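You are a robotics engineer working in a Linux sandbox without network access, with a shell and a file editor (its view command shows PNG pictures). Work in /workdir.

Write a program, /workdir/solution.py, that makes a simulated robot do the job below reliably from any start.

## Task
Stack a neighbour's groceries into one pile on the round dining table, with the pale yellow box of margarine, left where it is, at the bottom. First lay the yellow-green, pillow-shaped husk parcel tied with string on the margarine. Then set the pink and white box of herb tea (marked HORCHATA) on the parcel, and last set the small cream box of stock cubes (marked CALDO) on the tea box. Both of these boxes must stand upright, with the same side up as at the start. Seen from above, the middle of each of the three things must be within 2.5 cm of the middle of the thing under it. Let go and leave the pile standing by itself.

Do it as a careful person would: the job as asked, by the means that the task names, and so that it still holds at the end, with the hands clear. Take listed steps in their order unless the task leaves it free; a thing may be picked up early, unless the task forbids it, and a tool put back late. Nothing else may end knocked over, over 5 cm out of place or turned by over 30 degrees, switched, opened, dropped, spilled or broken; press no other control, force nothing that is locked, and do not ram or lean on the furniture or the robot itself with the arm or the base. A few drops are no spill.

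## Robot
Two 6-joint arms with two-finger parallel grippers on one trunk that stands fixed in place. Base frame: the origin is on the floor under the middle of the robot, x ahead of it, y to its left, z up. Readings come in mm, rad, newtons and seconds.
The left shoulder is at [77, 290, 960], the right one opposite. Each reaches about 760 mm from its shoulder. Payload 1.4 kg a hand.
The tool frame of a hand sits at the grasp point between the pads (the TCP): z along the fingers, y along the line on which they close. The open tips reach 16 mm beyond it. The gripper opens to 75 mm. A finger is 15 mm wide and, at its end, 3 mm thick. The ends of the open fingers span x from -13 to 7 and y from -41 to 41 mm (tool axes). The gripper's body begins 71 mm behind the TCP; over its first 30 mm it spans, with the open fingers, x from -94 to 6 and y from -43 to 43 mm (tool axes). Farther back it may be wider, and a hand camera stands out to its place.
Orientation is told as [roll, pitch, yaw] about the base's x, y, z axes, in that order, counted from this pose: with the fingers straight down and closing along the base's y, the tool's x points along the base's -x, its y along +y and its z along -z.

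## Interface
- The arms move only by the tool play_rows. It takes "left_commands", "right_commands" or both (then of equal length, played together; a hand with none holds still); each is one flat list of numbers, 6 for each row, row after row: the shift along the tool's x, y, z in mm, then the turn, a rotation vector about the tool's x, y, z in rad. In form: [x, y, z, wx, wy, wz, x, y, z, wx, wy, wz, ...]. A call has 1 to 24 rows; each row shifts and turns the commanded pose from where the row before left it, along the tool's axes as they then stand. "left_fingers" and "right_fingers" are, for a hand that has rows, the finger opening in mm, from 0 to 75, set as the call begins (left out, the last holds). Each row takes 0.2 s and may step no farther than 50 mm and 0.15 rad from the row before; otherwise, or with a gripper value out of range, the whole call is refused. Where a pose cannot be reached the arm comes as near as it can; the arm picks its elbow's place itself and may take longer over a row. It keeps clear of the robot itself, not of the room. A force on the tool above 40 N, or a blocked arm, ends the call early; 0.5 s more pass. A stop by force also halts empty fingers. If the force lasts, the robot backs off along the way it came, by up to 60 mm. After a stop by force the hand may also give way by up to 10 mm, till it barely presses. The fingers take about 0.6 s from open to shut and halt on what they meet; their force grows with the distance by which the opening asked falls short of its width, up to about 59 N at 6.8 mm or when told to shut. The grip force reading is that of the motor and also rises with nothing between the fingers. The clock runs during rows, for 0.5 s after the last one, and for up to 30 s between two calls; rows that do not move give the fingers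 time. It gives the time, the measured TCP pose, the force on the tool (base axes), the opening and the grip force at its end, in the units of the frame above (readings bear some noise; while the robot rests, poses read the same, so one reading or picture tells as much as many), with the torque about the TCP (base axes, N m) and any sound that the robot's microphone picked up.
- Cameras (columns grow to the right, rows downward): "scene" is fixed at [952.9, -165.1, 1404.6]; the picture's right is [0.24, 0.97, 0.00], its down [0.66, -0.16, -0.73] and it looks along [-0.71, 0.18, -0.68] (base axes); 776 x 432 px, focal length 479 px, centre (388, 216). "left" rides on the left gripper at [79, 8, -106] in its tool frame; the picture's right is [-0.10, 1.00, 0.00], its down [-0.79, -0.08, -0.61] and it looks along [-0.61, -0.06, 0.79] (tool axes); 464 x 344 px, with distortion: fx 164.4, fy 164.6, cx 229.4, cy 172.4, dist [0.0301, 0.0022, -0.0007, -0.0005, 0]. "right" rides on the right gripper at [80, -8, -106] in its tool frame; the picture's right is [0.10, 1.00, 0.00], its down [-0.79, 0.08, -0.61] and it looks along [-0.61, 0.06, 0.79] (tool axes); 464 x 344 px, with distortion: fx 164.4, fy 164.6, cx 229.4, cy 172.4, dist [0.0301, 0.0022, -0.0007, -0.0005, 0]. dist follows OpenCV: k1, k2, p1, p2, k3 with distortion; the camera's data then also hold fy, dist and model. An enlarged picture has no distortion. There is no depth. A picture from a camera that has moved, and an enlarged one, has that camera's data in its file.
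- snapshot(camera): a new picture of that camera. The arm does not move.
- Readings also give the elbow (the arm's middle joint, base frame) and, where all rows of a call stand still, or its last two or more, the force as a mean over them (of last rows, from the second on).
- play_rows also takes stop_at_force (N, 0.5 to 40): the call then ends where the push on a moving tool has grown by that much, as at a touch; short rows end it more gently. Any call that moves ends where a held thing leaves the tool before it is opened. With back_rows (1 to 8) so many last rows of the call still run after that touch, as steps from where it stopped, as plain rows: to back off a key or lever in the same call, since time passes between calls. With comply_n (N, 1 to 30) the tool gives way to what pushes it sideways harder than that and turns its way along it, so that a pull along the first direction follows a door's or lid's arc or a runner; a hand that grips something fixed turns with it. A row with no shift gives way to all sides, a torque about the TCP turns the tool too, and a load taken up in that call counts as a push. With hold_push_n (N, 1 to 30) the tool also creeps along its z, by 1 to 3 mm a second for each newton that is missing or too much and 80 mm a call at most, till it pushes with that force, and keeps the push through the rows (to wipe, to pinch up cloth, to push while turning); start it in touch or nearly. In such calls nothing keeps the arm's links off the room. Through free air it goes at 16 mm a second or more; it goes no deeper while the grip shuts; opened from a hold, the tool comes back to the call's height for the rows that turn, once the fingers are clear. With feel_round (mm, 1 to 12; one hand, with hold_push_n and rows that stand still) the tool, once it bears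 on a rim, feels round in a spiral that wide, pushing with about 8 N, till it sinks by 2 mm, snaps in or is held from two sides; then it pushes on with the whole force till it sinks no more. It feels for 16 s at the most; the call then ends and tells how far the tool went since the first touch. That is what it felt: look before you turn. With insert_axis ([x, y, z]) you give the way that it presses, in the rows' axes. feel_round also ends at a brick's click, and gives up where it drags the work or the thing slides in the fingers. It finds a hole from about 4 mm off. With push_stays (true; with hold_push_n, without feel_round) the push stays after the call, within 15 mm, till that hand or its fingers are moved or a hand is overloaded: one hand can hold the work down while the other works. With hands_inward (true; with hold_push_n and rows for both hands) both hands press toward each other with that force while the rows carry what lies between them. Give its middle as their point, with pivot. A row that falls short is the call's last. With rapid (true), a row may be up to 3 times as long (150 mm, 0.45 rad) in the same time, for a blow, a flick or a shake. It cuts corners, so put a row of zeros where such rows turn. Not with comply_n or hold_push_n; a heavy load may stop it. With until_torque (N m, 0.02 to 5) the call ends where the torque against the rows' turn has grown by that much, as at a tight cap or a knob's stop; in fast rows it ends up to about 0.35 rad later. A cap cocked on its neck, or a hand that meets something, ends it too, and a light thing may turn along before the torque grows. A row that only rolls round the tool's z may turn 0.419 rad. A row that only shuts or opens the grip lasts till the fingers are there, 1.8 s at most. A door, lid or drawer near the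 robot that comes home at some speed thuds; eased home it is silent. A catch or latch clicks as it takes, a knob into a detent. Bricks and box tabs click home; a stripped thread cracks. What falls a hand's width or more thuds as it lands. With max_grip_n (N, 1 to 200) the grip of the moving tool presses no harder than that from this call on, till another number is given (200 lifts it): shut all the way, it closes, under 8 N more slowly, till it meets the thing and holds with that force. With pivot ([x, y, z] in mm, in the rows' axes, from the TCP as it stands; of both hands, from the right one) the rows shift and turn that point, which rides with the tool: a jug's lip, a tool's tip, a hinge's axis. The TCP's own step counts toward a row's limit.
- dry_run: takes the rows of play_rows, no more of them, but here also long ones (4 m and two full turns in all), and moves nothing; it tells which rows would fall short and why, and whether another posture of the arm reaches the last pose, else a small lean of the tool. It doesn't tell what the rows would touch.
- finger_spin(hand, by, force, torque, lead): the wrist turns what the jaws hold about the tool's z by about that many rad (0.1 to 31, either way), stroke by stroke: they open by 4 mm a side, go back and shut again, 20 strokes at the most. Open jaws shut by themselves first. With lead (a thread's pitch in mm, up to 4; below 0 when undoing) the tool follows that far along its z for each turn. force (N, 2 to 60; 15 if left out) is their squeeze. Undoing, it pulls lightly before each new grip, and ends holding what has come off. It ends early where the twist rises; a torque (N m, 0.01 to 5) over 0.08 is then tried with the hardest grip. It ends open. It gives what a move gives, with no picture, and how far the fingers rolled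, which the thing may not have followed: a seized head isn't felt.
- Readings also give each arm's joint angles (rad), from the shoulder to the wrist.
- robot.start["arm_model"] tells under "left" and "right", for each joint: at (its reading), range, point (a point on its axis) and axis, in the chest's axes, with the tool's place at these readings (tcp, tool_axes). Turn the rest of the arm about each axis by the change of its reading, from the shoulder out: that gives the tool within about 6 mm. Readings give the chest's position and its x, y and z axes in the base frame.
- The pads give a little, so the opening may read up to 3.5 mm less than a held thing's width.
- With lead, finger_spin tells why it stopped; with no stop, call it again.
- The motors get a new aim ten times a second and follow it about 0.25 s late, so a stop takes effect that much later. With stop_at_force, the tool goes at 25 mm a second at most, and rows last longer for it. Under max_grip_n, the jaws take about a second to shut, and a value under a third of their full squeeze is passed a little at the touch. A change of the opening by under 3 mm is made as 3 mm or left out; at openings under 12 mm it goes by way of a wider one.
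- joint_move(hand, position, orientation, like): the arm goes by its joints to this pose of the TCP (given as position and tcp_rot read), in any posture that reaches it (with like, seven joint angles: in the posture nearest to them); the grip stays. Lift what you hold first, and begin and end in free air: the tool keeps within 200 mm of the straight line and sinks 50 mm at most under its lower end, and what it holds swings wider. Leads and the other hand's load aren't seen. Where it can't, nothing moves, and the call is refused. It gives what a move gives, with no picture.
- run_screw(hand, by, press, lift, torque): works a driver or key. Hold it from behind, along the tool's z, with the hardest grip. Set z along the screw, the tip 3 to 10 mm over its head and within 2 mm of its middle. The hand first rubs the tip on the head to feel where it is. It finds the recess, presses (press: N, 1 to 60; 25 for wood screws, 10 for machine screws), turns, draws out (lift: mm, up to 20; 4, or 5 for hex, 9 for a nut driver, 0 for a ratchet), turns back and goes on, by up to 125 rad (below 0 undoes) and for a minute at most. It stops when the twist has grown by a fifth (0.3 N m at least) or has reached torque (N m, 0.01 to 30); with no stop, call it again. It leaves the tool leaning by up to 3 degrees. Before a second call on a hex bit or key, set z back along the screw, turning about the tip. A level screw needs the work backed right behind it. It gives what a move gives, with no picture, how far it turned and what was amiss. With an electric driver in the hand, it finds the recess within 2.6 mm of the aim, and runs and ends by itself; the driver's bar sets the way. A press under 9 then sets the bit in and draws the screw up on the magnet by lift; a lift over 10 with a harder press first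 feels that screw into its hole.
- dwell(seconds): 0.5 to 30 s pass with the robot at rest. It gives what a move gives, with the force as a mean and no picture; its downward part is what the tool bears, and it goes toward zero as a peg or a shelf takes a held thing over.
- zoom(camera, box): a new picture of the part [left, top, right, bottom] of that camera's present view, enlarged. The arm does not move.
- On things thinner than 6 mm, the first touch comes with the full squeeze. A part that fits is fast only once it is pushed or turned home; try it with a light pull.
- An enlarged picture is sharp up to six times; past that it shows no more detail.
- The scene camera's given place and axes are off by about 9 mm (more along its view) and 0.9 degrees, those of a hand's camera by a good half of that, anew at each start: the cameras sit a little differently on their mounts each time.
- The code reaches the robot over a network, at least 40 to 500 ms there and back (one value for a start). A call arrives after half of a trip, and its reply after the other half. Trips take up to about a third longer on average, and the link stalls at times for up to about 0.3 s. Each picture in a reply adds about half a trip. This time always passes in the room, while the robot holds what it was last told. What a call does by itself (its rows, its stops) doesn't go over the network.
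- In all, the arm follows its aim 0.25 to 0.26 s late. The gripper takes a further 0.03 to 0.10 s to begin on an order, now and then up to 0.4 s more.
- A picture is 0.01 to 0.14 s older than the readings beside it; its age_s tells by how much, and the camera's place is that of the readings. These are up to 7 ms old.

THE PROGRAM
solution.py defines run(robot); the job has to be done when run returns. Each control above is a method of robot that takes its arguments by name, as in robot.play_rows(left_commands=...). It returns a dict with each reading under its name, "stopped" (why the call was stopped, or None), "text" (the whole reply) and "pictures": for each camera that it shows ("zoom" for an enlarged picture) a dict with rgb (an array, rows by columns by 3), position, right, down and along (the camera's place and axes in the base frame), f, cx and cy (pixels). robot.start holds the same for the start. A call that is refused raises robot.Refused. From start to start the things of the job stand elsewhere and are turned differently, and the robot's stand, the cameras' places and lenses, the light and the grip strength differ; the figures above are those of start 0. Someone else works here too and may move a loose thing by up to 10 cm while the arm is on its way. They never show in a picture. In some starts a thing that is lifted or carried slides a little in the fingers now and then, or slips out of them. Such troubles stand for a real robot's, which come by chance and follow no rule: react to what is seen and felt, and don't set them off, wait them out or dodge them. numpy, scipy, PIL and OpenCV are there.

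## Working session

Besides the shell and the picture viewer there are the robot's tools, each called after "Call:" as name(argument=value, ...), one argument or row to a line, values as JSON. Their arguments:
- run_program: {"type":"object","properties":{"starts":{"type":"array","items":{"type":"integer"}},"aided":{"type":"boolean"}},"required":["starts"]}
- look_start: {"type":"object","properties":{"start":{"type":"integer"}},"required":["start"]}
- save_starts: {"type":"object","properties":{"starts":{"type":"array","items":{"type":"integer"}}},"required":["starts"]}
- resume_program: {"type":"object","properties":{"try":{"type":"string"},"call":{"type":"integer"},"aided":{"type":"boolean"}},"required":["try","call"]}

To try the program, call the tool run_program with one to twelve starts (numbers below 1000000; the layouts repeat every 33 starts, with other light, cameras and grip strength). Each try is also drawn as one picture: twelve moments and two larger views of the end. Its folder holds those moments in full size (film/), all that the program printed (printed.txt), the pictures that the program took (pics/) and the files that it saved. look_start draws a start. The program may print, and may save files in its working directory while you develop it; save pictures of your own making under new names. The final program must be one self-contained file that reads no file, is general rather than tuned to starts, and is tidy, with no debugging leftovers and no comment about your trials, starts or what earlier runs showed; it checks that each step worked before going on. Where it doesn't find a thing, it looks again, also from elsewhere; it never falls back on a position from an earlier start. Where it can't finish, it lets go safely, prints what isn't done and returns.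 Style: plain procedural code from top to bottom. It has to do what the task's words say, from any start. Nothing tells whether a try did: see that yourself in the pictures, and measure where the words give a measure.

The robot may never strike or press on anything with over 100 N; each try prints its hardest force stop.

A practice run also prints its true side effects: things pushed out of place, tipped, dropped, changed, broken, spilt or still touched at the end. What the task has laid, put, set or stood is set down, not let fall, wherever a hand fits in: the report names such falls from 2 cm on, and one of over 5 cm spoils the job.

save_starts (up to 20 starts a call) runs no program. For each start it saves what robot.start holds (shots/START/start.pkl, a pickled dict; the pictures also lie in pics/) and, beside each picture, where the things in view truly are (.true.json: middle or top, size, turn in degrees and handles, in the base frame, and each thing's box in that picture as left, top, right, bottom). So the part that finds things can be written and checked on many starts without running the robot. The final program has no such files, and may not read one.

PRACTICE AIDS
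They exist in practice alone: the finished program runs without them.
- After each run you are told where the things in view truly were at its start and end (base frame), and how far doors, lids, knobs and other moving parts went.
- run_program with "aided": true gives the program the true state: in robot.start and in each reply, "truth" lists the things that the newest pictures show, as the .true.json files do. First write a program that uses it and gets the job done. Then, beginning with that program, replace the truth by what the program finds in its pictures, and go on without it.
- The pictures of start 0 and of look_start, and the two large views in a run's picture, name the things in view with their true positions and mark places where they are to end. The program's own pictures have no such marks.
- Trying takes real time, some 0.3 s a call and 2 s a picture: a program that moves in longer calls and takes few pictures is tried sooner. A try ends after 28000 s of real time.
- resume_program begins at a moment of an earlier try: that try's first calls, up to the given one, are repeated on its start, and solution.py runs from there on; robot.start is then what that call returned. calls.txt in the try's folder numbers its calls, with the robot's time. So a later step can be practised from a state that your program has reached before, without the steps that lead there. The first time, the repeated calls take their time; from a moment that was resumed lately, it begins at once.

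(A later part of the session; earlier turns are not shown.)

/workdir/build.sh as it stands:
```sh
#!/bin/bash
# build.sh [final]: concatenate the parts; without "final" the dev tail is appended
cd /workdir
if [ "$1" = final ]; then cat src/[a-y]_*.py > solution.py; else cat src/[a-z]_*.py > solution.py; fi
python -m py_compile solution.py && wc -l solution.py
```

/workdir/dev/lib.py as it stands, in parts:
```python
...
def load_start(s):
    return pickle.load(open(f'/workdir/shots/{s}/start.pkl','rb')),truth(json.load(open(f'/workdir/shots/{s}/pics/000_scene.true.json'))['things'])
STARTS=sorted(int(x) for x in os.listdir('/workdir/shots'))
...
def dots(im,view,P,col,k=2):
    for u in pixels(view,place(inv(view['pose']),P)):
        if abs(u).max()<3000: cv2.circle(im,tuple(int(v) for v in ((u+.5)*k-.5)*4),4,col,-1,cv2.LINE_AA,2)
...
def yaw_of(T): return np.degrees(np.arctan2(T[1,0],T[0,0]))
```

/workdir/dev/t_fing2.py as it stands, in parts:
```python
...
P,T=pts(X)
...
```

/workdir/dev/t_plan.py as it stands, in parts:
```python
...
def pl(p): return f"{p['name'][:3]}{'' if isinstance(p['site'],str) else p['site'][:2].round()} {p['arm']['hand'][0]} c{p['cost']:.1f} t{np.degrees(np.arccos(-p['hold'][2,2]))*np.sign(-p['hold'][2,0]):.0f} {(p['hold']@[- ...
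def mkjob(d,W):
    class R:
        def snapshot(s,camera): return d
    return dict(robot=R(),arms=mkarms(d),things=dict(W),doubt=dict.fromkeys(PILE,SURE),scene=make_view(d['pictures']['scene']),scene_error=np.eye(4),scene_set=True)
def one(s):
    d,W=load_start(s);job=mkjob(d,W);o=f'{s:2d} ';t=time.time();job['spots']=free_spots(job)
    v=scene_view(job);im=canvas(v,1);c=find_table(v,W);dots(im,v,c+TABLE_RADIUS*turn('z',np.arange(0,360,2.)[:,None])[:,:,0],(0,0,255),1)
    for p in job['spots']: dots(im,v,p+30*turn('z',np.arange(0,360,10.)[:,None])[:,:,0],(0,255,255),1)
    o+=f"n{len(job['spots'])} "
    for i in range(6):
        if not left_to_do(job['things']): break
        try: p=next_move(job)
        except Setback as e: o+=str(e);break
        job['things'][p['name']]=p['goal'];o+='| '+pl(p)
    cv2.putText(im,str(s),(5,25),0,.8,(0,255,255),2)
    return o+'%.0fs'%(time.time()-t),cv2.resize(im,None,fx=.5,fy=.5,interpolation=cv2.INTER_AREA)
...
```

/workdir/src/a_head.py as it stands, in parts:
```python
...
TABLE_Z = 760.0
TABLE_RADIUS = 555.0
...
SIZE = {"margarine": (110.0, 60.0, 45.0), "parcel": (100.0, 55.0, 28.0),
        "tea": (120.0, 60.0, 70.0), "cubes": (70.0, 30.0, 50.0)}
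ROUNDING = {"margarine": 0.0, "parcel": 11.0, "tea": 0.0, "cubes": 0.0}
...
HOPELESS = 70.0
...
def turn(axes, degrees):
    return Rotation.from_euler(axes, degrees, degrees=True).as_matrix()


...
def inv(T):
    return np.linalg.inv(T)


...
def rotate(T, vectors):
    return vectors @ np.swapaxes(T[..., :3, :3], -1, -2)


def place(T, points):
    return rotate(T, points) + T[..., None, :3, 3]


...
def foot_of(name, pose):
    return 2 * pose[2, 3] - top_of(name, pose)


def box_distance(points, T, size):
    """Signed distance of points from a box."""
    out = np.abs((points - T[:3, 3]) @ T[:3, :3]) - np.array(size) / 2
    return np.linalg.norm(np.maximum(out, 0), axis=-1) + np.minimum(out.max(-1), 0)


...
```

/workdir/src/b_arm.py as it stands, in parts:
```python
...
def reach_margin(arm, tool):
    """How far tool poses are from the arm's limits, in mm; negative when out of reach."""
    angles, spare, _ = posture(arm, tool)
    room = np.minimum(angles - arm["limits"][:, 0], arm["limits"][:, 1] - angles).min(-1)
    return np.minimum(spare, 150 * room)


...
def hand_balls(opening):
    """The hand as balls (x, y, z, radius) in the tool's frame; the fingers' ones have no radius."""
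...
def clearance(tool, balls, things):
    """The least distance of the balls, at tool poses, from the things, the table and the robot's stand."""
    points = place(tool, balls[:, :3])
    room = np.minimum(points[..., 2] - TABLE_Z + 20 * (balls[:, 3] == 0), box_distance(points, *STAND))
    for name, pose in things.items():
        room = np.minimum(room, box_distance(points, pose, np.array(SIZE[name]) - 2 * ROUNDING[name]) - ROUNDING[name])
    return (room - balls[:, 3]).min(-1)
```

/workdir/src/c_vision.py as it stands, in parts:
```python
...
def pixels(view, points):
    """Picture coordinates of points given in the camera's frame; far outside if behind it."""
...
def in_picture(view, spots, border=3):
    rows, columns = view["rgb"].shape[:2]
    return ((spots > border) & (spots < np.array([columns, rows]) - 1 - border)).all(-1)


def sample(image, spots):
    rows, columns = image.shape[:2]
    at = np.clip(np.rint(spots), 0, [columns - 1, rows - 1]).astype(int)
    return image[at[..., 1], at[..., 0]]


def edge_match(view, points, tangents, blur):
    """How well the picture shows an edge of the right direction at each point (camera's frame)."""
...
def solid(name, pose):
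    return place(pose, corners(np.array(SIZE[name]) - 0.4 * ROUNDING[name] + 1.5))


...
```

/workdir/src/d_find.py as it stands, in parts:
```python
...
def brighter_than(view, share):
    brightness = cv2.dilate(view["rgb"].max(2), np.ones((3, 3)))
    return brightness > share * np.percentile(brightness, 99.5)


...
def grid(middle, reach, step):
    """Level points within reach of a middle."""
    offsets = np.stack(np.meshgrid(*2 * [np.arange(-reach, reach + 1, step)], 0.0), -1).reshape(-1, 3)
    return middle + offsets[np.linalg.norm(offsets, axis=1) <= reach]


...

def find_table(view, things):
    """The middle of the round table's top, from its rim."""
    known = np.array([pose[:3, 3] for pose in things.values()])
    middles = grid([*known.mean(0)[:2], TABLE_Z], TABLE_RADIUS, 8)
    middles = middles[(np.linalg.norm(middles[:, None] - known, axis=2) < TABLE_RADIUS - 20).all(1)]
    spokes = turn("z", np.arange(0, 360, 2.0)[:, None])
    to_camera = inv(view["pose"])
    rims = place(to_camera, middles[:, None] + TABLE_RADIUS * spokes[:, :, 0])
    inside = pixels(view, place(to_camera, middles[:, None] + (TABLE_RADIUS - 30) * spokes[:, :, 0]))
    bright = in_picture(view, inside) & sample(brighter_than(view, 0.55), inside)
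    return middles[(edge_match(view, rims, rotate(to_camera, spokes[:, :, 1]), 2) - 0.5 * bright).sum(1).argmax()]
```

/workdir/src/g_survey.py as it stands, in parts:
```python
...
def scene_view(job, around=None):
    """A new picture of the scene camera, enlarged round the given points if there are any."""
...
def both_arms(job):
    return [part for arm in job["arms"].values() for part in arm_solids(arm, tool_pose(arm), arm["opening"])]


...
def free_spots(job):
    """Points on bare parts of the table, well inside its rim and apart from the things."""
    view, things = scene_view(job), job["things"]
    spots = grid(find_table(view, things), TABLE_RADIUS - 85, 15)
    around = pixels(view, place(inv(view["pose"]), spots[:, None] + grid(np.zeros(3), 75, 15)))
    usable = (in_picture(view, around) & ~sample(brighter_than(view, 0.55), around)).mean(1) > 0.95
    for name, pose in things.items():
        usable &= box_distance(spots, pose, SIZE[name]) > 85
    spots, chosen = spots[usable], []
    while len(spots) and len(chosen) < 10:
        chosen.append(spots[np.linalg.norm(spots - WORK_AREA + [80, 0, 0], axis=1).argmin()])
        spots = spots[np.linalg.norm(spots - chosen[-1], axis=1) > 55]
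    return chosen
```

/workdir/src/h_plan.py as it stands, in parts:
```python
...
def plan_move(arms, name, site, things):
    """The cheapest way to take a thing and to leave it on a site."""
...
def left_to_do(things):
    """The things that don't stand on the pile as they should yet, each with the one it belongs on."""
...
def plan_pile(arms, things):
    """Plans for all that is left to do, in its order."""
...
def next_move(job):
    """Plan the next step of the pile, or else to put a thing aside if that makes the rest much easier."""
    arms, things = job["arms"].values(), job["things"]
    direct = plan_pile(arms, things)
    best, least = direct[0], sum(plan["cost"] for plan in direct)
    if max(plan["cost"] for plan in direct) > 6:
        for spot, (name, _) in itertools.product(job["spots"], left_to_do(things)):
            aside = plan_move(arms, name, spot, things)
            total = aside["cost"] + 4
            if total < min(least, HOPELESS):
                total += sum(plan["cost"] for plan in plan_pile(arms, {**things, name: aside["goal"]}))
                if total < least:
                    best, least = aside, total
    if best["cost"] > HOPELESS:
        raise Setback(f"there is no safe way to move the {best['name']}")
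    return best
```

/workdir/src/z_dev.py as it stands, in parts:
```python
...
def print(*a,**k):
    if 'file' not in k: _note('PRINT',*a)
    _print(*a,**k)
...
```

View /workdir/dev/v.png

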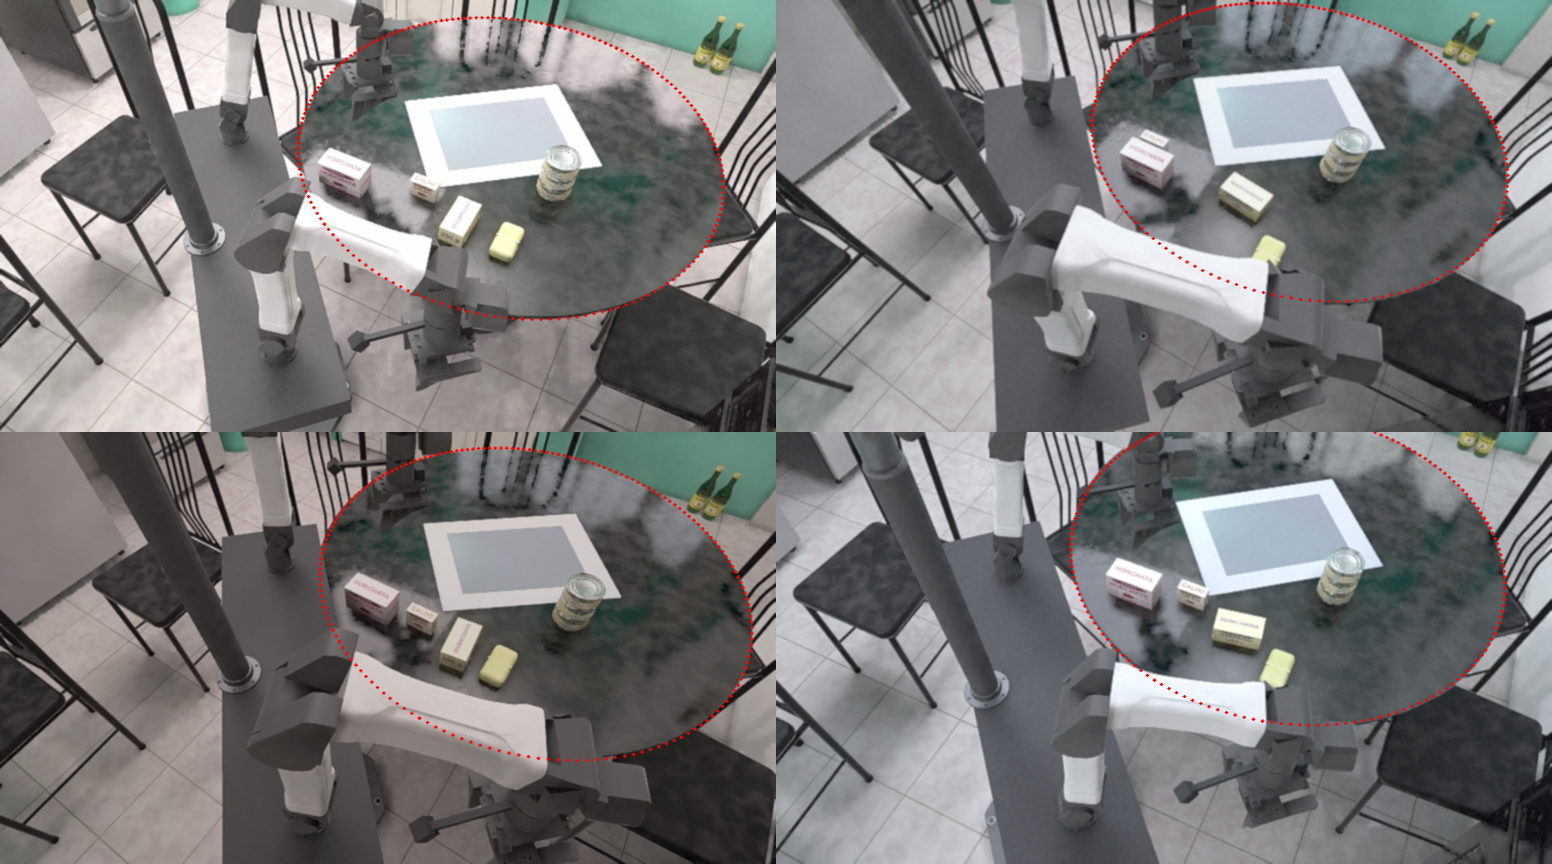

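```bash
cd /workdir && python - <<'E'
def sub(f,a,b):
    s=open(f).read();assert s.count(a)==1,(f,a,s.count(a));open(f,'w').write(s.replace(a,b))
s=open('src/d_find.py').read();i=s.index('def find_table(')
open('src/d_find.py','w').write(s[:i]+'''def covered_by(view, solids):
    """The pixels that convex solids cover, with a margin."""
    mask = np.zeros(view["rgb"].shape[:2], np.uint8)
    for vertices in solids:
        spots = pixels(view, place(inv(view["pose"]), vertices))
        cv2.fillConvexPoly(mask, cv2.convexHull(spots.astype(np.int32)), 1)
    return cv2.dilate(mask, np.ones((11, 11))) > 0


def find_table(view, things, covered):
    """The middle and the radius of the round table's top, from its rim."""
    known, to_camera = np.array([pose[:3, 3] for pose in things.values()]), inv(view["pose"])
    spokes, best = turn("z", np.arange(0, 360, 2.0)[:, None]), []
    for radius in TABLE_RADIUS + np.arange(-24, 25, 8):
        middles = grid([*known.mean(0)[:2], TABLE_Z], radius, 8)
        middles = middles[(np.linalg.norm(middles[:, None] - known, axis=2) < radius - 10).all(1)]
        rims = place(to_camera, middles[middles[:, 0] > radius - 50, None] + radius * spokes[:, :, 0])
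        match = edge_match(view, rims, rotate(to_camera, spokes[:, :, 1]), 2) * ~sample(covered, pixels(view, rims))
        best.append((match.sum(1).max(), middles[middles[:, 0] > radius - 50][match.sum(1).argmax()], radius))
    return max(best, key=lambda fit: fit[0])[1:]
''')
sub('src/d_find.py','''        middles = middles[(np.linalg.norm(middles[:, None] - known, axis=2) < radius - 10).all(1)]
        rims = place(to_camera, middles[middles[:, 0] > radius - 50, None] + radius * spokes[:, :, 0])''','''        middles = middles[(np.linalg.norm(middles[:, None] - known, axis=2) < radius - 10).all(1)]
        rims = place(to_camera, middles[:, None] + radius * spokes[:, :, 0])''')
sub('src/d_find.py','middles[middles[:, 0] > radius - 50][match','middles[match')
sub('src/g_survey.py','''    spots = grid(find_table(view, things), TABLE_RADIUS - 85, 15)
''','''    covered = covered_by(view, both_arms(job))
    middle, radius = find_table(view, things, covered)
    spots = grid(middle, radius - 85, 15)
''')
sub('src/g_survey.py','~sample(brighter_than(view, 0.55), around)','~sample(covered | brighter_than(view, 0.55), around)')
sub('src/h_plan.py','''        for spot, (name, _) in itertools.product(job["spots"], left_to_do(things)):
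            aside = plan_move(arms, name, spot, things)
            total = aside["cost"] + 4
            if total < min(least, HOPELESS):
                total += sum(plan["cost"] for plan in plan_pile(arms, {**things, name: aside["goal"]}))
                if total < least:
                    best, least = aside, total
''','''        for name, _ in left_to_do(things):
            asides = sorted((plan_move(arms, name, spot, things) for spot in job["spots"]), key=lambda plan: plan["cost"])
            for aside in asides[:4]:
                total = 3 + aside["cost"] + sum(plan["cost"] for plan in plan_pile(arms, {**things, name: aside["goal"]}))
                if total < least:
                    best, least = aside, total
''')
sub('dev/t_plan.py','c=find_table(v,W);dots(im,v,c+TABLE_RADIUS*','c,R=find_table(v,W,covered_by(v,both_arms(job)));dots(im,v,c+R*')
E
cd dev; cat > /tmp/c.py <<'E'
import sys;sys.path.insert(0,'/workdir/dev')
from t_plan import *
def f(s):
    d,W=load_start(s);job=mkjob(d,W);v=scene_view(job);t=time.time();c,R=find_table(v,W,covered_by(v,both_arms(job)));return f'{s}:{c[:2].round()}{R:.0f} {time.time()-t:.0f}s'
print(*mp.Pool(2).map(f,STARTS),sep=' | ')
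d,W=load_start(12);job=mkjob(d,W);print({k:(v[:2,3],round(yaw_of(v))) for k,v in W.items()});A=job['arms'].values()
for sp in free_spots(job):
    a=plan_move(A,'cubes',sp,W);print(pl(a),pl(plan_pile(A,{**W,'cubes':a['goal']})[-1]))
E
OMP_NUM_THREADS=1 python /tmp/c.py
```

```text
0:[805. 236.]563 7s | 1:[692. 191.]555 5s | 2:[784. 217.]563 4s | 3:[776. 289.]571 4s | 4:[760. 276.]571 5s | 5:[738. 152.]555 5s | 6:[752. 281.]555 3s | 8:[ 545. -188.]531 4s | 9:[780. 295.]563 5s | 10:[683. 281.]563 5s | 11:[744. 228.]547 4s | 12:[770. 220.]563 4s | 13:[740. 186.]539 4s | 14:[734. 196.]555 4s | 15:[718. 204.]563 5s | 16:[730. 192.]539 4s | 17:[ 847. -100.]579 4s | 18:[743. 260.]571 4s | 19:[697. 268.]547 4s | 20:[745. 252.]571 3s | 21:[810. 260.]579 4s | 22:[748. 278.]579 3s | 23:[692. 223.]531 5s | 24:[733. 255.]579 3s | 25:[802. 218.]539 3s | 26:[724. 260.]571 4s | 27:[ 660. -223.]531 4s | 28:[724. 308.]563 4s | 29:[676. 295.]571 5s | 30:[707. 276.]563 4s | 31:[726. 286.]539 4s | 32:[701. 289.]571 4s
{'parcel': (array([ 491., -200.]), 45), 'margarine': (array([408.,  19.]), -137), 'tea': (array([340., 139.]), -45), 'cubes': (array([542.,   8.]), -45)}
cub[ 607. -122.] l c30.3 t55 [-10.  15.] o58 cub r c0.3 t35 [0. 5.] o58          
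cub[652. -48.] l c29.1 t55 [ 0. 15.] o58 cub l c3.7 t55 [ 0. 15.] o58        
cub[ 667. -108.] l c53.5 t55 [-21.  15.] o58 cub r c6.5 t55 [-10.  15.] o58      
cub[ 637. -182.] l c85.7 t60 [-21.  15.] o58 cub r c0.8 t45 [0. 5.] o58          
cub[712. -18.] l c45.1 t55 [-21.  15.] o58 cub l c19.6 t55 [-21.  15.] o58     
cub[727. -78.] l c119.5 t60 [-21.  15.] o58 cub l c94.0 t60 [-21.  15.] o58     
cub[ 697. -168.] r c133.5 t45 [10.  5.] o58 cub r c0.9 t45 [0. 5.] o58          
cub[ 652. -242.] r c120.8 t40 [21.  5.] o58 cub r c0.3 t35 [0. 5.] o58          
cub[ 757. -138.] r c208.6 t50 [-21.   5.] o58 cub r c10.3 t55 [-21.  15.] o58     
cub[ 712. -228.] r c138.8 t45 [10.  5.] o58 cub r c1.2 t50 [0. 5.] o58          
```

```bash
cd /workdir && python - <<'E'
def sub(f,a,b):
    s=open(f).read();assert s.count(a)==1,(f,a,s.count(a));open(f,'w').write(s.replace(a,b))
sub('src/d_find.py','''        match = edge_match(view, rims, rotate(to_camera, spokes[:, :, 1]), 2) * ~sample(covered, pixels(view, rims))
        best.append((match.sum(1).max(), middles[match.sum(1).argmax()], radius))''','''        spots = pixels(view, rims)
        shown = in_picture(view, spots) & ~sample(covered, spots)
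        merits = ((edge_match(view, rims, rotate(to_camera, spokes[:, :, 1]), 2) - 0.12) * shown).sum(1)
        best.append((merits.max(), middles[merits.argmax()], radius))''')
E
cd dev; cat > /tmp/c.py <<'E'
import sys;sys.path.insert(0,'/workdir/dev')
from t_plan import *
def f(s):
    d,W=load_start(s);job=mkjob(d,W);v=scene_view(job);t=time.time();c,R=find_table(v,W,covered_by(v,both_arms(job)));return f'{s}:{c[:2].round()}{R:.0f}'
print(*mp.Pool(2).map(f,STARTS),sep=' | ')
for s in (12,0,27,25):
  d,W=load_start(s);job=mkjob(d,W);A=job['arms'].values();T=dict(W)
  for p in plan_pile(A,W):
    n=p['name'];G=T[n]@p['hold'];B=hand_balls(p['opening']);o={k:v for k,v in T.items() if k!=n}
    cl=np.array([clearance(G,b[None],o) for b in B])
    if p['cost']>5: print(s,pl(p),'margin',reach_margin(p['arm'],G).round(),reach_margin(p['arm'],p['goal']@p['hold']).round(),'clear',cl.min().round(1),B[cl.argmin()],{k:clearance(G,B,{k:v}).round() for k,v in o.items()})
    T[n]=p['goal']
E
OMP_NUM_THREADS=1 python /tmp/c.py
```

```text
0:[805. 236.]563 | 1:[692. 191.]555 | 2:[784. 217.]563 | 3:[776. 289.]571 | 4:[760. 276.]571 | 5:[738. 152.]555 | 6:[768. 289.]571 | 8:[697. 140.]539 | 9:[780. 295.]563 | 10:[683. 281.]563 | 11:[744. 228.]547 | 12:[770. 220.]563 | 13:[740. 186.]539 | 14:[734. 196.]555 | 15:[718. 204.]563 | 16:[730. 192.]539 | 17:[ 847. -100.]579 | 18:[743. 260.]571 | 19:[697. 268.]547 | 20:[745. 252.]571 | 21:[810. 260.]579 | 22:[748. 278.]579 | 23:[692. 223.]531 | 24:[733. 255.]579 | 25:[810. 218.]547 | 26:[724. 260.]571 | 27:[ 668. -263.]539 | 28:[724. 308.]563 | 29:[676. 295.]571 | 30:[707. 276.]563 | 31:[742. 294.]555 | 32:[701. 289.]571
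12 cub l c13.8 t25 [ 0. 15.] o58        margin 30.0 74.0 clear 3.5 [  87.    0. -116.   22.] {'parcel': np.float64(38.0), 'margarine': np.float64(47.0), 'tea': np.float64(4.0)}
0 cub l c19.5 t55 [-21.   5.] o39      margin 164.0 143.0 clear 4.4 [  7.  -28.4  -6.    0. ] {'parcel': np.float64(5.0), 'margarine': np.float64(4.0), 'tea': np.float64(5.0)}
27 par r c21.4 t0 [0. 2.] o64           margin 84.0 110.0 clear 1.3 [-19.2  44.7 -20.    0. ] {'margarine': np.float64(1.0), 'tea': np.float64(26.0), 'cubes': np.float64(26.0)}
25 par r c26.5 t50 [-30.   2.] o75      margin 15.0 33.0 clear 4.2 [  87.    0. -116.   22.] {'margarine': np.float64(4.0), 'tea': np.float64(4.0), 'cubes': np.float64(4.0)}
```

```bash
cd /workdir && python - <<'E'
def sub(f,a,b):
    s=open(f).read();assert s.count(a)==1,(f,a,s.count(a));open(f,'w').write(s.replace(a,b))
sub('src/b_arm.py','''    """The least distance of the balls, at tool poses, from the things, the table and the robot's stand."""''','''    """The least distance of the balls, at tool poses, from the things, the table and the robot's stand.

    Things that stand on others get a wider berth; the fingers may come down to the table.
    """''')
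sub('src/b_arm.py','''        room = np.minimum(room, box_distance(points, pose, np.array(SIZE[name]) - 2 * ROUNDING[name]) - ROUNDING[name])
''','''        berth = ROUNDING[name] + 8 * (foot_of(name, pose) > TABLE_Z + 20)
        room = np.minimum(room, box_distance(points, pose, np.array(SIZE[name]) - 2 * ROUNDING[name]) - berth)
''')
sub('dev/t_plan.py','''        job['things'][p['name']]=p['goal'];o+='| '+pl(p)
''','''        im0=d['pictures']['scene']['rgb']=np.array(d['pictures']['scene']['rgb']);im0[covered_by(v,[solid(p['name'],job['things'][p['name']])])]=30
        job['things'][p['name']]=p['goal'];o+='| '+pl(p)
        if left_to_do(job['things']): job['spots']=free_spots(job)
''')
E
./build.sh; cd dev; OMP_NUM_THREADS=1 python t_plan.py 0 12 15 22 27 29 18 28
```

```text
1223 solution.py
 0 n10 | cub[477. 222.] l c14.8 t25 [0. 5.] o39| par r c0.1 t30 [0. 2.] o75          | tea l c0.2 t35 [ 0. 13.] o75        | cub l c0.5 t40 [0. 5.] o58          51s
12 n10 | cub[ 607. -122.] l c30.3 t55 [-10.  15.] o58| par r c0.0 t25 [0. 2.] o75          | tea l c0.1 t25 [ 0. 13.] o75        | cub r c0.3 t35 [0. 5.] o58          52s
15 n10 | cub[376. 236.] l c0.3 t20 [0. 5.] o50| par r c0.0 t25 [0. 2.] o75          | tea l c0.1 t25 [ 0. 13.] o75        | cub l c0.2 t25 [0. 5.] o58          48s
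22 n10 | cub[419. 250.] l c0.2 t25 [0. 5.] o58| par r c0.0 t25 [0. 2.] o75          | tea l c0.1 t25 [ 0. 13.] o75        | cub l c0.2 t25 [0. 5.] o58          46s
27 n3 | par r c21.4 t0 [0. 2.] o64          | tea r c0.1 t25 [ 0. 13.] o75        | cub l c3.1 t50 [-10.   5.] o58      29s
29 n10 | cub[355. -41.] l c0.2 t25 [0. 5.] o58| par r c0.0 t25 [0. 2.] o75          | tea l c0.1 t20 [ 0. 13.] o75        | cub l c0.2 t25 [0. 5.] o58          45s
18 n10 | par r c0.2 t30 [0. 2.] o75          | tea l c2.0 t30 [ 0. 24.] o75        | cub l c0.3 t35 [0. 5.] o58          21s
28 n10 | par r c0.0 t25 [0. 2.] o75          | tea l c3.0 t25 [-18.  13.] o75      | cub l c0.3 t30 [0. 5.] o58          18s
```

Call:
run_program(
  starts=[0,3,12,14,15,17,18,20,22,25,27,29],
  aided=true,
)

```text
start 0: the program ran to its end; ended at 484 s after 190 calls; force stops 0; side effects: none; picture: runs/008_start0/film.png
truly, at the start (base frame, mm): humita in its husk middle [576.0, -172.0, 774.0], turned -45.0 degrees; box of margarine middle [516.0, -21.0, 782.0], turned -45.0 degrees; box of herb tea middle [412.0, 117.0, 795.0], turned -45.0 degrees; box of stock cubes middle [545.0, 38.0, 785.0], turned -45.0 degrees
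truly, at the end (base frame, mm): humita in its husk middle [515.0, -20.0, 819.0], turned -115.0 degrees; box of margarine middle [516.0, -21.0, 782.0], turned -45.0 degrees; box of herb tea middle [517.0, -23.0, 868.0], turned -26.0 degrees; box of stock cubes middle [519.0, -24.0, 928.0], turned -26.0 degrees
the cubes slipped out of the fingers
The pile stands.

start 3: the program ran to its end; ended at 326 s after 139 calls; force stops 0; side effects: none; picture: runs/008_start3/film.png
truly, at the start (base frame, mm): humita in its husk middle [558.0, -109.0, 774.0], turned -45.0 degrees; box of margarine middle [520.0, 19.0, 782.0], turned -35.0 degrees; box of herb tea middle [334.0, 217.0, 795.0], turned -45.0 degrees; box of stock cubes middle [457.0, 146.0, 785.0], turned -45.0 degrees
truly, at the end (base frame, mm): humita in its husk middle [523.0, 23.0, 819.0], turned -94.0 degrees; box of margarine middle [520.0, 19.0, 782.0], turned -35.0 degrees; box of herb tea middle [522.0, 23.0, 868.0], turned -4.0 degrees; box of stock cubes middle [518.0, 23.0, 928.0], turned -4.0 degrees
the parcel is no longer where it was
The pile stands.

start 12: the program ran to its end; ended at 466 s after 189 calls; force stops 0; side effects: none; picture: runs/008_start12/film.png
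truly, at the start (base frame, mm): humita in its husk middle [491.0, -200.0, 774.0], turned -45.0 degrees; box of margarine middle [408.0, 19.0, 782.0], turned -137.0 degrees; box of herb tea middle [340.0, 139.0, 795.0], turned -45.0 degrees; box of stock cubes middle [542.0, 8.0, 785.0], turned -45.0 degrees
truly, at the end (base frame, mm): humita in its husk middle [410.0, 18.0, 819.0], turned -47.0 degrees; box of margarine middle [408.0, 19.0, 782.0], turned -137.0 degrees; box of herb tea middle [410.0, 17.0, 868.0], turned 23.0 degrees; box of stock cubes middle [409.0, 17.0, 928.0], turned 23.0 degrees
the parcel slipped out of the fingers
The pile stands.

start 14: the program ran to its end; ended at 295 s after 118 calls; force stops 0; side effects: none; picture: runs/008_start14/film.png
truly, at the start (base frame, mm): humita in its husk middle [612.0, -140.0, 774.0], turned -45.0 degrees; box of margarine middle [527.0, -59.0, 782.0], turned -136.0 degrees; box of herb tea middle [302.0, 161.0, 795.0], turned -45.0 degrees; box of stock cubes middle [481.0, 64.0, 785.0], turned -45.0 degrees
truly, at the end (base frame, mm): humita in its husk middle [528.0, -58.0, 819.0], turned -46.0 degrees; box of margarine middle [527.0, -59.0, 782.0], turned -136.0 degrees; box of herb tea middle [527.0, -58.0, 868.0], turned -26.0 degrees; box of stock cubes middle [527.0, -56.0, 928.0], turned -36.0 degrees
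The pile stands.

start 15: the program ran to its end; ended at 361 s after 162 calls; force stops 0; side effects: none; picture: runs/008_start15/film.png
truly, at the start (base frame, mm): humita in its husk middle [544.0, -152.0, 774.0], turned -45.0 degrees; box of margarine middle [399.0, -33.0, 782.0], turned -49.0 degrees; box of herb tea middle [262.0, 129.0, 795.0], turned -45.0 degrees; box of stock cubes middle [433.0, 51.0, 785.0], turned -45.0 degrees
truly, at the end (base frame, mm): humita in its husk middle [401.0, -33.0, 819.0], turned 31.0 degrees; box of margarine middle [399.0, -33.0, 782.0], turned -49.0 degrees; box of herb tea middle [403.0, -33.0, 868.0], turned -59.0 degrees; box of stock cubes middle [406.0, -34.0, 928.0], turned 120.0 degrees
The pile stands.

start 17: the program ran to its end; ended at 307 s after 133 calls; force stops 0; side effects: none; picture: runs/008_start17/film.png
truly, at the start (base frame, mm): humita in its husk middle [329.0, -185.0, 774.0], turned -90.0 degrees; box of margarine middle [507.0, -120.0, 782.0], turned -72.0 degrees; box of herb tea middle [517.0, 231.0, 795.0], turned -90.0 degrees; box of stock cubes middle [542.0, 6.0, 785.0], turned -90.0 degrees; tin of tuna middle [707.0, -275.0, 855.0], turned -98.0 degrees
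truly, at the end (base frame, mm): humita in its husk middle [510.0, -121.0, 819.0], turned 8.0 degrees; box of margarine middle [507.0, -120.0, 782.0], turned -72.0 degrees; box of herb tea middle [513.0, -125.0, 868.0], turned -52.0 degrees; box of stock cubes middle [515.0, -127.0, 928.0], turned -53.0 degrees; far glass door middle [169.0, -771.0, 1193.0], turned to 0.0 degrees (shut 0.0, open 95.0)
truly, parts that move: far glass door turns from 0 (shut) to 95 (open) degrees: 0 at the start, 0 to 0 on the way, 0 at the end
The pile stands.

start 18: the program ran to its end; ended at 368 s after 152 calls; force stops 0; side effects: none; picture: runs/008_start18/film.png
truly, at the start (base frame, mm): humita in its husk middle [490.0, -174.0, 774.0], turned -45.0 degrees; box of margarine middle [499.0, -12.0, 782.0], turned -54.0 degrees; box of herb tea middle [292.0, 138.0, 795.0], turned -45.0 degrees; box of stock cubes middle [326.0, 202.0, 785.0], turned -45.0 degrees; hardboard table mat middle [715.0, 251.0, 762.0], turned -7.0 degrees
truly, at the end (base frame, mm): humita in its husk middle [497.0, -11.0, 819.0], turned -104.0 degrees; box of margarine middle [499.0, -12.0, 782.0], turned -54.0 degrees; box of herb tea middle [497.0, -13.0, 868.0], turned -13.0 degrees; box of stock cubes middle [498.0, -14.0, 928.0], turned -13.0 degrees
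the parcel slipped out of the fingers
The pile stands.

start 20: the program ran to its end; ended at 609 s after 227 calls; force stops 0; side effects: stock cubes tipped; horchata tipped; stock cubes was dropped, not set down; picture: runs/008_start20/film.png
truly, at the start (base frame, mm): humita in its husk middle [622.0, -221.0, 774.0], turned -45.0 degrees; box of margarine middle [516.0, -47.0, 782.0], turned 80.0 degrees; box of herb tea middle [281.0, 251.0, 795.0], turned -45.0 degrees; box of stock cubes middle [421.0, 15.0, 785.0], turned -45.0 degrees
truly, at the end (base frame, mm): humita in its husk middle [517.0, -50.0, 819.0], turned -11.0 degrees; box of margarine middle [517.0, -47.0, 782.0], turned 79.0 degrees; box of herb tea middle [624.0, -105.0, 820.0], turned 66.0 degrees; box of stock cubes middle [468.0, 13.0, 775.0], turned 78.0 degrees
the parcel is no longer where it was
not found: tea
not found: tea, cubes
not found: tea, cubes
not found: tea, cubes
Not done: the tea does not stand on the parcel as it should.
Not done: the cubes does not stand on the tea as it should.

start 22: the program ran to its end; ended at 473 s after 194 calls; force stops 0; side effects: none; picture: runs/008_start22/film.png
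truly, at the start (base frame, mm): humita in its husk middle [482.0, -218.0, 774.0], turned -45.0 degrees; box of margarine middle [378.0, 60.0, 782.0], turned 61.0 degrees; box of herb tea middle [269.0, 244.0, 795.0], turned -45.0 degrees; box of stock cubes middle [499.0, 16.0, 785.0], turned -45.0 degrees; hardboard table mat middle [715.0, 251.0, 762.0], turned -7.0 degrees
truly, at the end (base frame, mm): humita in its husk middle [379.0, 60.0, 819.0], turned -29.0 degrees; box of margarine middle [378.0, 60.0, 782.0], turned 61.0 degrees; box of herb tea middle [382.0, 61.0, 868.0], turned -109.0 degrees; box of stock cubes middle [382.0, 62.0, 928.0], turned -109.0 degrees
the parcel slipped out of the fingers
The pile stands.

start 25: the program ran to its end; ended at 382 s after 166 calls; force stops 0; side effects: none; picture: runs/008_start25/film.png
truly, at the start (base frame, mm): humita in its husk middle [721.0, -242.0, 774.0], turned -45.0 degrees; box of margarine middle [590.0, -68.0, 782.0], turned -77.0 degrees; box of herb tea middle [370.0, 197.0, 795.0], turned -45.0 degrees; box of stock cubes middle [453.0, 68.0, 785.0], turned -45.0 degrees
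truly, at the end (base frame, mm): humita in its husk middle [594.0, -78.0, 819.0], turned -7.0 degrees; box of margarine middle [590.0, -68.0, 782.0], turned -77.0 degrees; box of herb tea middle [594.0, -77.0, 868.0], turned -58.0 degrees; box of stock cubes middle [593.0, -74.0, 928.0], turned 173.0 degrees
The pile stands.

start 27: the program ran to its end; ended at 404 s after 174 calls; force stops 0; side effects: none; picture: runs/008_start27/film.png
truly, at the start (base frame, mm): humita in its husk middle [235.0, -385.0, 774.0], turned -90.0 degrees; box of margarine middle [277.0, -303.0, 782.0], turned -168.0 degrees; box of herb tea middle [282.0, 38.0, 795.0], turned -90.0 degrees; box of stock cubes middle [292.0, -197.0, 785.0], turned -90.0 degrees; tin of tuna middle [507.0, -475.0, 855.0], turned -98.0 degrees; tin of tuna middle [507.0, -475.0, 817.0], turned -71.0 degrees; tin of tuna middle [507.0, -475.0, 779.0], turned -90.0 degrees
truly, at the end (base frame, mm): humita in its husk middle [279.0, -298.0, 819.0], turned -79.0 degrees; box of margarine middle [277.0, -300.0, 782.0], turned -169.0 degrees; box of herb tea middle [280.0, -299.0, 868.0], turned -169.0 degrees; box of stock cubes middle [280.0, -297.0, 928.0], turned -168.0 degrees; tin of tuna middle [507.0, -475.0, 855.0], turned -98.0 degrees; tin of tuna middle [507.0, -475.0, 817.0], turned -71.0 degrees; tin of tuna middle [507.0, -475.0, 779.0], turned -90.0 degrees
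the cubes is no longer where it was
The pile stands.

start 29: the program ran to its end; ended at 409 s after 171 calls; force stops 0; side effects: none; picture: runs/008_start29/film.png
truly, at the start (base frame, mm): humita in its husk middle [494.0, -61.0, 774.0], turned -45.0 degrees; box of margarine middle [339.0, 94.0, 782.0], turned 29.0 degrees; box of herb tea middle [235.0, 219.0, 795.0], turned -45.0 degrees; box of stock cubes middle [464.0, 45.0, 785.0], turned -45.0 degrees; hardboard table mat middle [679.0, 287.0, 762.0], turned -7.0 degrees
truly, at the end (base frame, mm): humita in its husk middle [342.0, 98.0, 819.0], turned -62.0 degrees; box of margarine middle [339.0, 94.0, 782.0], turned 29.0 degrees; box of herb tea middle [342.0, 98.0, 868.0], turned 28.0 degrees; box of stock cubes middle [342.0, 96.0, 928.0], turned -152.0 degrees
the parcel is no longer where it was
The pile stands.
```

```bash
cd /workdir
grep -n "=== \|PRINT\|picked" runs/008_start20/dev.txt | cut -c1-170; awk '/=== PICK cubes/{f=1} f' runs/008_start20/dev.txt | cut -c1-230 | head -90
```

```text
14:[6] === PICK parcel right to margarine cost0.0 tilt30 [-4.7  0.   6.2] 75.0 yaw79
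26:[14] PRINT the parcel is no longer where it was
43:[25] === PICK parcel right to margarine cost2.2 tilt45 [-5.7  0.   4.8] 75.0 yaw79
65:[42] picked parcel right to margarine cost2.6 tilt45 [-20.7   0.    4.8] 75.0 yaw79
66:[42] === SET parcel margarine
102:[63] === PICK tea left to parcel cost0.5 tilt35 [ 5.1 -0.  16.8] 75.0 yaw129
124:[80] picked tea left to parcel cost2.0 tilt35 [ 5.1 -0.  16.8] 75.0 yaw139
125:[80] === SET tea parcel
165:[104] === PICK cubes right to tea cost0.5 tilt35 [ 5.1 -0.   8.8] 58.0 yaw169
189:[124] picked cubes right to tea cost5.3 tilt30 [15.2 -0.   9.2] 58.0 yaw-161
190:[124] === SET cubes tea
267:[165] PRINT not found: tea
312:[185] PRINT not found: tea, cubes
362:[206] PRINT not found: tea, cubes
412:[227] PRINT not found: tea, cubes
413:[227] PRINT Not done: the tea does not stand on the parcel as it should.
414:[227] PRINT Not done: the cubes does not stand on the tea as it should.
[104] === PICK cubes right to tea cost0.5 tilt35 [ 5.1 -0.   8.8] 58.0 yaw169
[106] follow r d [ 154.2  525.4 -100.7] err [ 0.  -1.9  3.1] [ 0.5  0.3 -0.3] z901.0 F [-4.3, -6.8, -1.5] w75.0 m11
[107]    truth p[517.0, -50.0]z805.0y-10.0t0 m[516.0, -47.0]z760.0y80.0t0 t[520.0, -51.0]z833.0y-41.0t0 c[421.0, 15.0]z760.0y-45.0t0
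[107] FIX r 14 chg [1.3 3.8 0.8] [ 2.9 -2.1  0.2] shift [2.1 9.7 0.2] [ 1.  -3.1 -0.6] m0.64 c0.94 p0.44 t0.83 1.5s
[108]    rows right {'right_fingers': 58.0} w 59.1 F 0.1 
[109] follow r d [-12.3   7.6 -38.9] err [ 2.9 -0.7  3.4] [-0.1 -1.2 -0.1] z865.6 F [-1.2, -4.5, 1.4] w59.1 m16
[110] follow r d [  7.6 -10.  -29.4] err [-2.9  2.1 -1.8] [0.2 0.3 0.1] z834.4 F [0.5, 0.7, 1.1] w59.1 m32
[111] follow r d [ 2.9 -2.1  1.8] err [-1.7 -0.4 -1.8] [0.  0.5 0. ] z834.4 F [-4.4, -6.3, -0.5] w59.1 m32
[112]    truth p[517.0, -50.0]z805.0y-10.0t0 m[516.0, -47.0]z760.0y80.0t0 t[520.0, -51.0]z833.0y-41.0t0 c[421.0, 15.0]z760.0y-45.0t0
[112] FIX r 4 chg [-0.3  1.1 -1.3] [-0.  -0.1  0.2] shift [ 1.7 10.8 -1.1] [ 1.  -3.2 -0.4] m0.56 c0.81 t0.94 0.3s
[113] follow r d [ 4.3 -2.4 -1.2] err [0.7 1.7 0.7] [ 0.2 -0.3  0.2] z832.6 F [-0.1, -0.1, 0.1] w59.1 m32
[114] follow r d [  5.2  -7.7 -15.3] err [0.8 0.2 1.6] [ 0.1 -0.   0.1] z818.9 F [-0.4, 0.9, 2.0] w59.1 m37
[115] follow r d [  5.1  -6.2 -16. ] err [-0.4  1.   2.1] [ 0.1 -0.2 -0. ] z805.0 F [-0.2, -0.2, 1.0] w59.1 m41
[116] follow r d [ 2.8 -3.5 -8.2] err [ 0.3 -0.  -0. ] [ 0.1 -0.  -0.1] z796.8 F [-0.5, 0.9, 2.2] w59.1 m43
[117]    truth p[517.0, -50.0]z805.0y-10.0t0 m[516.0, -47.0]z760.0y80.0t0 t[520.0, -51.0]z833.0y-41.0t0 c[421.0, 15.0]z760.0y-45.0t0
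[117] FIX r 2 chg [-0.4 -0.5  0.4] [-0.1 -0.  -0. ] shift [ 1.3 10.3 -0.7] [ 0.9 -3.2 -0.4] m0.71 c0.80 t0.95 0.4s
[118] follow r d [ 1.3 -0.2 -3.1] err [-1.5 -1.2 -2.5] [-0.4  0.3  0. ] z791.7 F [-0.3, -0.7, 0.9] w59.1 m43
[119] follow r d [1.5 1.2 2.5] err [ 1.2 -1.5 -1.4] [-0.2  0.2 -0.1] z792.8 F [0.6, 0.4, -0.1] w59.1 m42
[120]    rows right {'right_fingers': 0.0, 'max_grip_n': 9.0} w 29.1 F 12.3 
[121]    rows right {} w 29.1 F 12.1 
[122] follow r d [ 0.  0. 30.] err [ -3.   -4.3 -13.1] [-1.2  1.3 -0.1] z808.0 F [5.9, 6.5, -3.3] w29.1 m37
[123] follow r d [ 3.   4.3 13.1] err [-1.3 -1.9 -2.6] [-0.5  0.6 -0.1] z818.5 F [0.3, -0.6, -3.4] w29.1 m36
[124]    truth p[517.0, -50.0]z805.0y-10.0t0 m[516.0, -47.0]z760.0y80.0t0 t[520.0, -51.0]z833.0y-41.0t0 c[419.0, 13.0]z786.0y-45.0t1
[124] LOAD cubes chg [ 0.2 -0.1  0.2 -0.   0.4 -0. ] 0.88 at [422.2  16.1 812.2] foot787.2 tilt0.0
[124] picked cubes right to tea cost5.3 tilt30 [15.2 -0.   9.2] 58.0 yaw-161
[124] === SET cubes tea
[124] landing cost 0.3 yaw -171
[125]    extra {'right hand out of reach, approached as far as the arm can': 'row 9 (row 9: joint 4 at its end (1 is at the shoulder); short by 9.0 mm and 0.0 rad)'}
[125] follow r d [  0.  -0. 150.] err [  0.4  -0.5 -65.4] [ 0.6 -0.7  0.1] z903.3 F [0.6, 0.4, -2.7] w29.1 m0
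[126]    extra {'right hand out of reach, approached as far as the arm can': 'row 2 (row 2: joint 4 at its end (1 is at the shoulder); short by 7.0 mm and 0.0 rad)'}
[126] follow r d [-0.4  0.5 65.4] err [  0.6  -0.  -60.5] [ 1.  -0.9  0.3] z908.2 F [4.4, 5.1, -0.4] w29.1 m0
[127]    extra {'right hand out of reach, approached as far as the arm can': 'row 2 (row 2: joint 4 at its end (1 is at the shoulder); short by 7.0 mm and 0.0 rad)'}
[127] follow r d [-0.6  0.  60.5] err [ -1.2  -2.  -58.9] [ 0.8 -0.7  0.3] z909.8 F [0.3, 1.4, -2.7] w29.1 m-0
[128]    extra {'right hand out of reach, approached as far as the arm can': 'row 2 (row 2: joint 4 at its end (1 is at the shoulder); short by 9.0 mm and 0.0 rad)'}
[128] follow r d [ 1.2  2.  58.9] err [ -1.1  -2.1 -54.1] [ 1.2 -1.1  0.5] z914.6 F [3.3, 3.0, -2.4] w29.1 m1
[129]    extra {'right hand out of reach, approached as far as the arm can': 'row 2 (row 2: joint 4 at its end (1 is at the shoulder); short by 15.0 mm and 0.017 rad)'}
[129] follow r d [ 112.3 -163.9   64.9] err [-113.1  161.1  -56.5] [  1.1   0.2 -54. ] z923.0 F [3.6, 5.7, -0.4] w29.1 m0
[131] follow r d [ 113.1 -161.1   56.5] err [-2.7  0.3  4.9] [0.3 0.  0.3] z984.4 F [-4.7, -1.4, -3.1] w29.1 m45
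[132]    truth p[517.0, -50.0]z805.0y-10.0t0 m[516.0, -47.0]z760.0y80.0t0 t[624.0, -105.0]z760.0y66.0t90 c[530.0, -144.0]z951.0y9.0t3
[132] LOAD cubes chg [ 1.7  0.   2.4  0.   1.4 -0. ] 0.61 at [ 534.3 -137.8  974.8] foot949.8 tilt0.0
[132] FIX r 14 chg [-11.7 -16.7  14.1] [-2.1  2.7 -0.6] shift [-10.4  -6.4  13.4] [-1.2 -0.5 -1. ] m0.64 p0.71 t0.05 2.4s
[132] landing cost 0.2 yaw 179
[133] follow r d [  0.1 107.7 -16.3] err [-0.1 -2.1  1.1] [0.3 0.2 0.4] z983.4 F [-7.5, -5.1, -4.8] w29.1 m27
[134]    truth p[517.0, -50.0]z805.0y-10.0t0 m[516.0, -47.0]z760.0y80.0t0 t[624.0, -105.0]z760.0y66.0t90 c[531.0, -40.0]z938.0y0.0t2
[134] LOAD cubes chg [-43.3   0.1 -18.9  -0.   -2.6   0. ] 0.66 at [ 550.2  -51.5 1013.8] foot988.8 tilt0.0
[134] FIX r 4 chg [-0.1  8.8 -0.3] [ 1.  -0.1  0.4] shift [-10.5   2.4  13.1] [-0.2 -0.6 -0.6] p0.56 t0.09 0.8s
[135] follow r d [-28.2  -6.4 -65.8] err [ 2.3 -1.4 -9.3] [-0.6  0.7  0. ] z908.3 F [7.6, 5.1, -1.4] w29.1 m67
[136] follow r d [-2.3  1.4  9.3] err [ 0.5  1.9 -1.9] [ 0.1 -0.1 -0. ] z915.7 F [4.7, 3.2, -1.1] w29.1 m68
[137]    truth p[517.0, -50.0]z805.0y-10.0t0 m[516.0, -47.0]z760.0y80.0t0 t[624.0, -105.0]z760.0y66.0t90 c[503.0, -46.0]z869.0y-1.0t1
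[137] LOAD cubes chg [ 0. -0. -0.  0. -0.  0.] 0.30 at [523.1 -47.2 944.8] foot919.8 tilt0.0
[137] FIX r 2 chg [ 2.9 -0.2  1.7] [-0.1 -0.5  0. ] shift [-7.6  2.1 14.8] [-0.3 -1.1 -0.6] m0.59 p0.32 t0.09 0.6s
[138] follow r d [-3.  -1.9 -8.5] err [ 0.1 -0.6  3.6] [-0.3 -0.2 -0. ] z913.2 F [4.3, 2.8, -0.9] w29.1 m71
[139] follow r d [-0.1  0.6 -8.6] err [0.5 0.  3.3] [ 0.1 -0.4  0. ] z907.9 F [1.5, 1.0, -0.7] w29.1 m74
[140]    truth p[517.0, -50.0]z805.0y-10.0t0 m[516.0, -47.0]z760.0y80.0t0 t[624.0, -105.0]z760.0y66.0t90 c[500.0, -47.0]z860.0y-1.0t2
[140] LOAD cubes chg [ 0. -0. -0.  0. -0.  0.] 0.30 at [523.1 -49.2 936.8] foot911.8 tilt0.0
[140] FIX r 2 chg [ 0.3  0.7 -0.1] [ 0.1 -0.1 -0. ] shift [-7.3  2.8 14.6] [-0.2 -1.2 -0.6] m0.65 p0.35 t0.09 0.4s
[141] follow r d [ 0.  0. -6.] err [1.6 0.5 2.7] [ 0.3 -0.4 -0. ] z904.7 F [2.2, 2.0, -0.1] w29.1 m75
[142] follow r d [ 0.   0.  -5.1] err [-0.4 -0.3  1.1] [-0.  -0.1  0. ] z900.7 F [0.9, 0.1, -0.9] w29.1 m78
[143] follow r d [ 0.  0. -3.] err [0.5 0.3 2.2] [ 0.2 -0.2  0.1] z899.9 F [0.2, -0.4, 1.1] w29.1 m79
[144]    rows right {'right_fingers': 55.0} w 55.2 F 0.0 
[145] follow r d [-49.   -0.9  81.6] err [-0.3 -0.6 -9.3] [-0.2  0.6  0.1] z971.8 F [1.3, 0.5, -1.7] w55.2 m81
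[146]    truth p[517.0, -50.0]z805.0y-11.0t0 m[517.0, -47.0]z760.0y79.0t0 t[624.0, -105.0]z760.0y66.0t90 c[468.0, 13.0]z760.0y78.0t90
[146] FIX r 4 chg [1.5 3.7 1.7] [ 0.8 -0.2  0.2] shift [-5.8  6.5 16.3] [ 0.7 -1.4 -0.4] m0.56 p0.67 t0.02 c0.01 0.7s
[147]    truth p[517.0, -50.0]z805.0y-11.0t0 m[517.0, -47.0]z760.0y79.0t0 t[624.0, -105.0]z760.0y66.0t90 c[468.0, 13.0]z760.0y78.0t90
[147] FIX r 4 chg [1.4 3.8 1.3] [ 0.8 -0.3  0.3] shift [-5.9  6.6 16. ] [ 0.6 -1.5 -0.4] m0.55 p0.64 t0.03 c-0.00 0.8s
[147] things m[517.2 -44.1 782.5]80~1.5 p[519.6 -48.4 819. ]79~1.5 t[523.1 -49.2 868. ]139~1.5 c[524.7 -48.2 928. ]179~6.0
[148] follow r d [-198.6 -429.7   27.7] err [0.8 0.7 1.2] [ 0.3 -1.  -0.2] z1001.1 F [-0.3, 0.6, 0.1] w55.2 m56
[149]    truth p[517.0, -50.0]z805.0y-11.0t0 m[517.0, -47.0]z760.0y79.0t0 t[624.0, -105.0]z760.0y66.0t90 c[468.0, 13.0]z760.0y78.0t90
[149] SCENE m[517.2 -44.1 782.5]80~1.5 p[519.6 -48.4 819. ]79~1.5 t[523.1 -49.2 868. ]139~1.5 c[524.7 -48.2 928. ]179~6.0 0.1s
[150] follow l d [  37.5 -264.4    0. ] err [ 1.9  3.2 -0.8] [0.2 0.3 0.2] z999.1 F [1.9, 0.7, 0.3] w75.0 m43
[151]    truth p[517.0, -50.0]z805.0y-11.0t0 m[517.0, -47.0]z760.0y79.0t0 t[624.0, -105.0]z760.0y66.0t90 c[468.0, 13.0]z760.0y78.0t90
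[151] SCENE m[518.6 -44.4 782.5]79~1.5 p[519.3 -48.3 819. ]79~1.5 0.6s
[152]    truth p[517.0, -50.0]z805.0y-11.0t0 m[517.0, -47.0]z760.0y79.0t0 t[624.0, -105.0]z760.0y66.0t90 c[468.0, 13.0]z760.0y78.0t90
[152] search tea 0.27 [ 672.9 -116.6  795. ] 3.3s
[152] search cubes 0.41 [798.    4.7 785. ] 2.3s
[153]    truth p[517.0, -50.0]z805.0y-11.0t0 m[517.0, -47.0]z760.0y79.0t0 t[624.0, -105.0]z760.0y66.0t90 c[468.0, 13.0]z760.0y78.0t90
[153] search tea 0.29 [ 661.5 -166.8  795. ] 2.6s
[153] search cubes 0.36 [452.5  39.4 785. ] 2.2s
[154]    truth p[517.0, -50.0]z805.0y-11.0t0 m[517.0, -47.0]z760.0y79.0t0 t[624.0, -105.0]z760.0y66.0t90 c[468.0, 13.0]z760.0y78.0t90
[154] search tea 0.26 [ 672.9 -116.5  795. ] 2.9s
[154] search cubes 0.41 [798.    4.7 785. ] 2.3s
[155]    truth p[517.0, -50.0]z805.0y-11.0t0 m[517.0, -47.0]z760.0y79.0t0 t[624.0, -105.0]z760.0y66.0t90 c[468.0, 13.0]z760.0y78.0t90
[155] FIX l 14 chg [ 4.6 -3.7  7.5] [-1.4 -1.5  0.1] shift [  2.8 -11.2  13.5] [-1.8 -5.5 -0.8] m0.35 p0.48 0.7s
[156]    truth p[517.0, -50.0]z805.0y-11.0t0 m[517.0, -47.0]z760.0y79.0t0 t[624.0, -105.0]z760.0y66.0t90 c[468.0, 13.0]z760.0y78.0t90
[156] FIX l 14 chg [ 4.6 -3.1  7.6] [-1.3 -1.5  0.1] shift [  2.8 -10.6  13.6] [-1.7 -5.6 -0.8] m0.33 p0.43 0.6s
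[157]    truth p[517.0, -50.0]z805.0y-11.0t0 m[517.0, -47.0]z760.0y79.0t0 t[624.0, -105.0]z760.0y66.0t90 c[468.0, 13.0]z760.0y78.0t90
[157] search tea 0.33 [ 633.9 -124.3  795. ] 2.5s
[157] search cubes 0.59 [461.4  24.1 785. ] 2.1s
[158] follow l d [-37.1 263.5   0.6] err [-0.5 -2.9 -0.2] [-0.2 -0.1  0. ] z999.7 F [0.9, 0.7, 1.4] w75.0 m46
[159] follow r d [ 50.5 281.3  -1.1] err [-0.4  0.9  0.6] [ 0.3 -0.1  0.2] z1000.5 F [3.3, 1.5, 1.6] w55.2 m56
```

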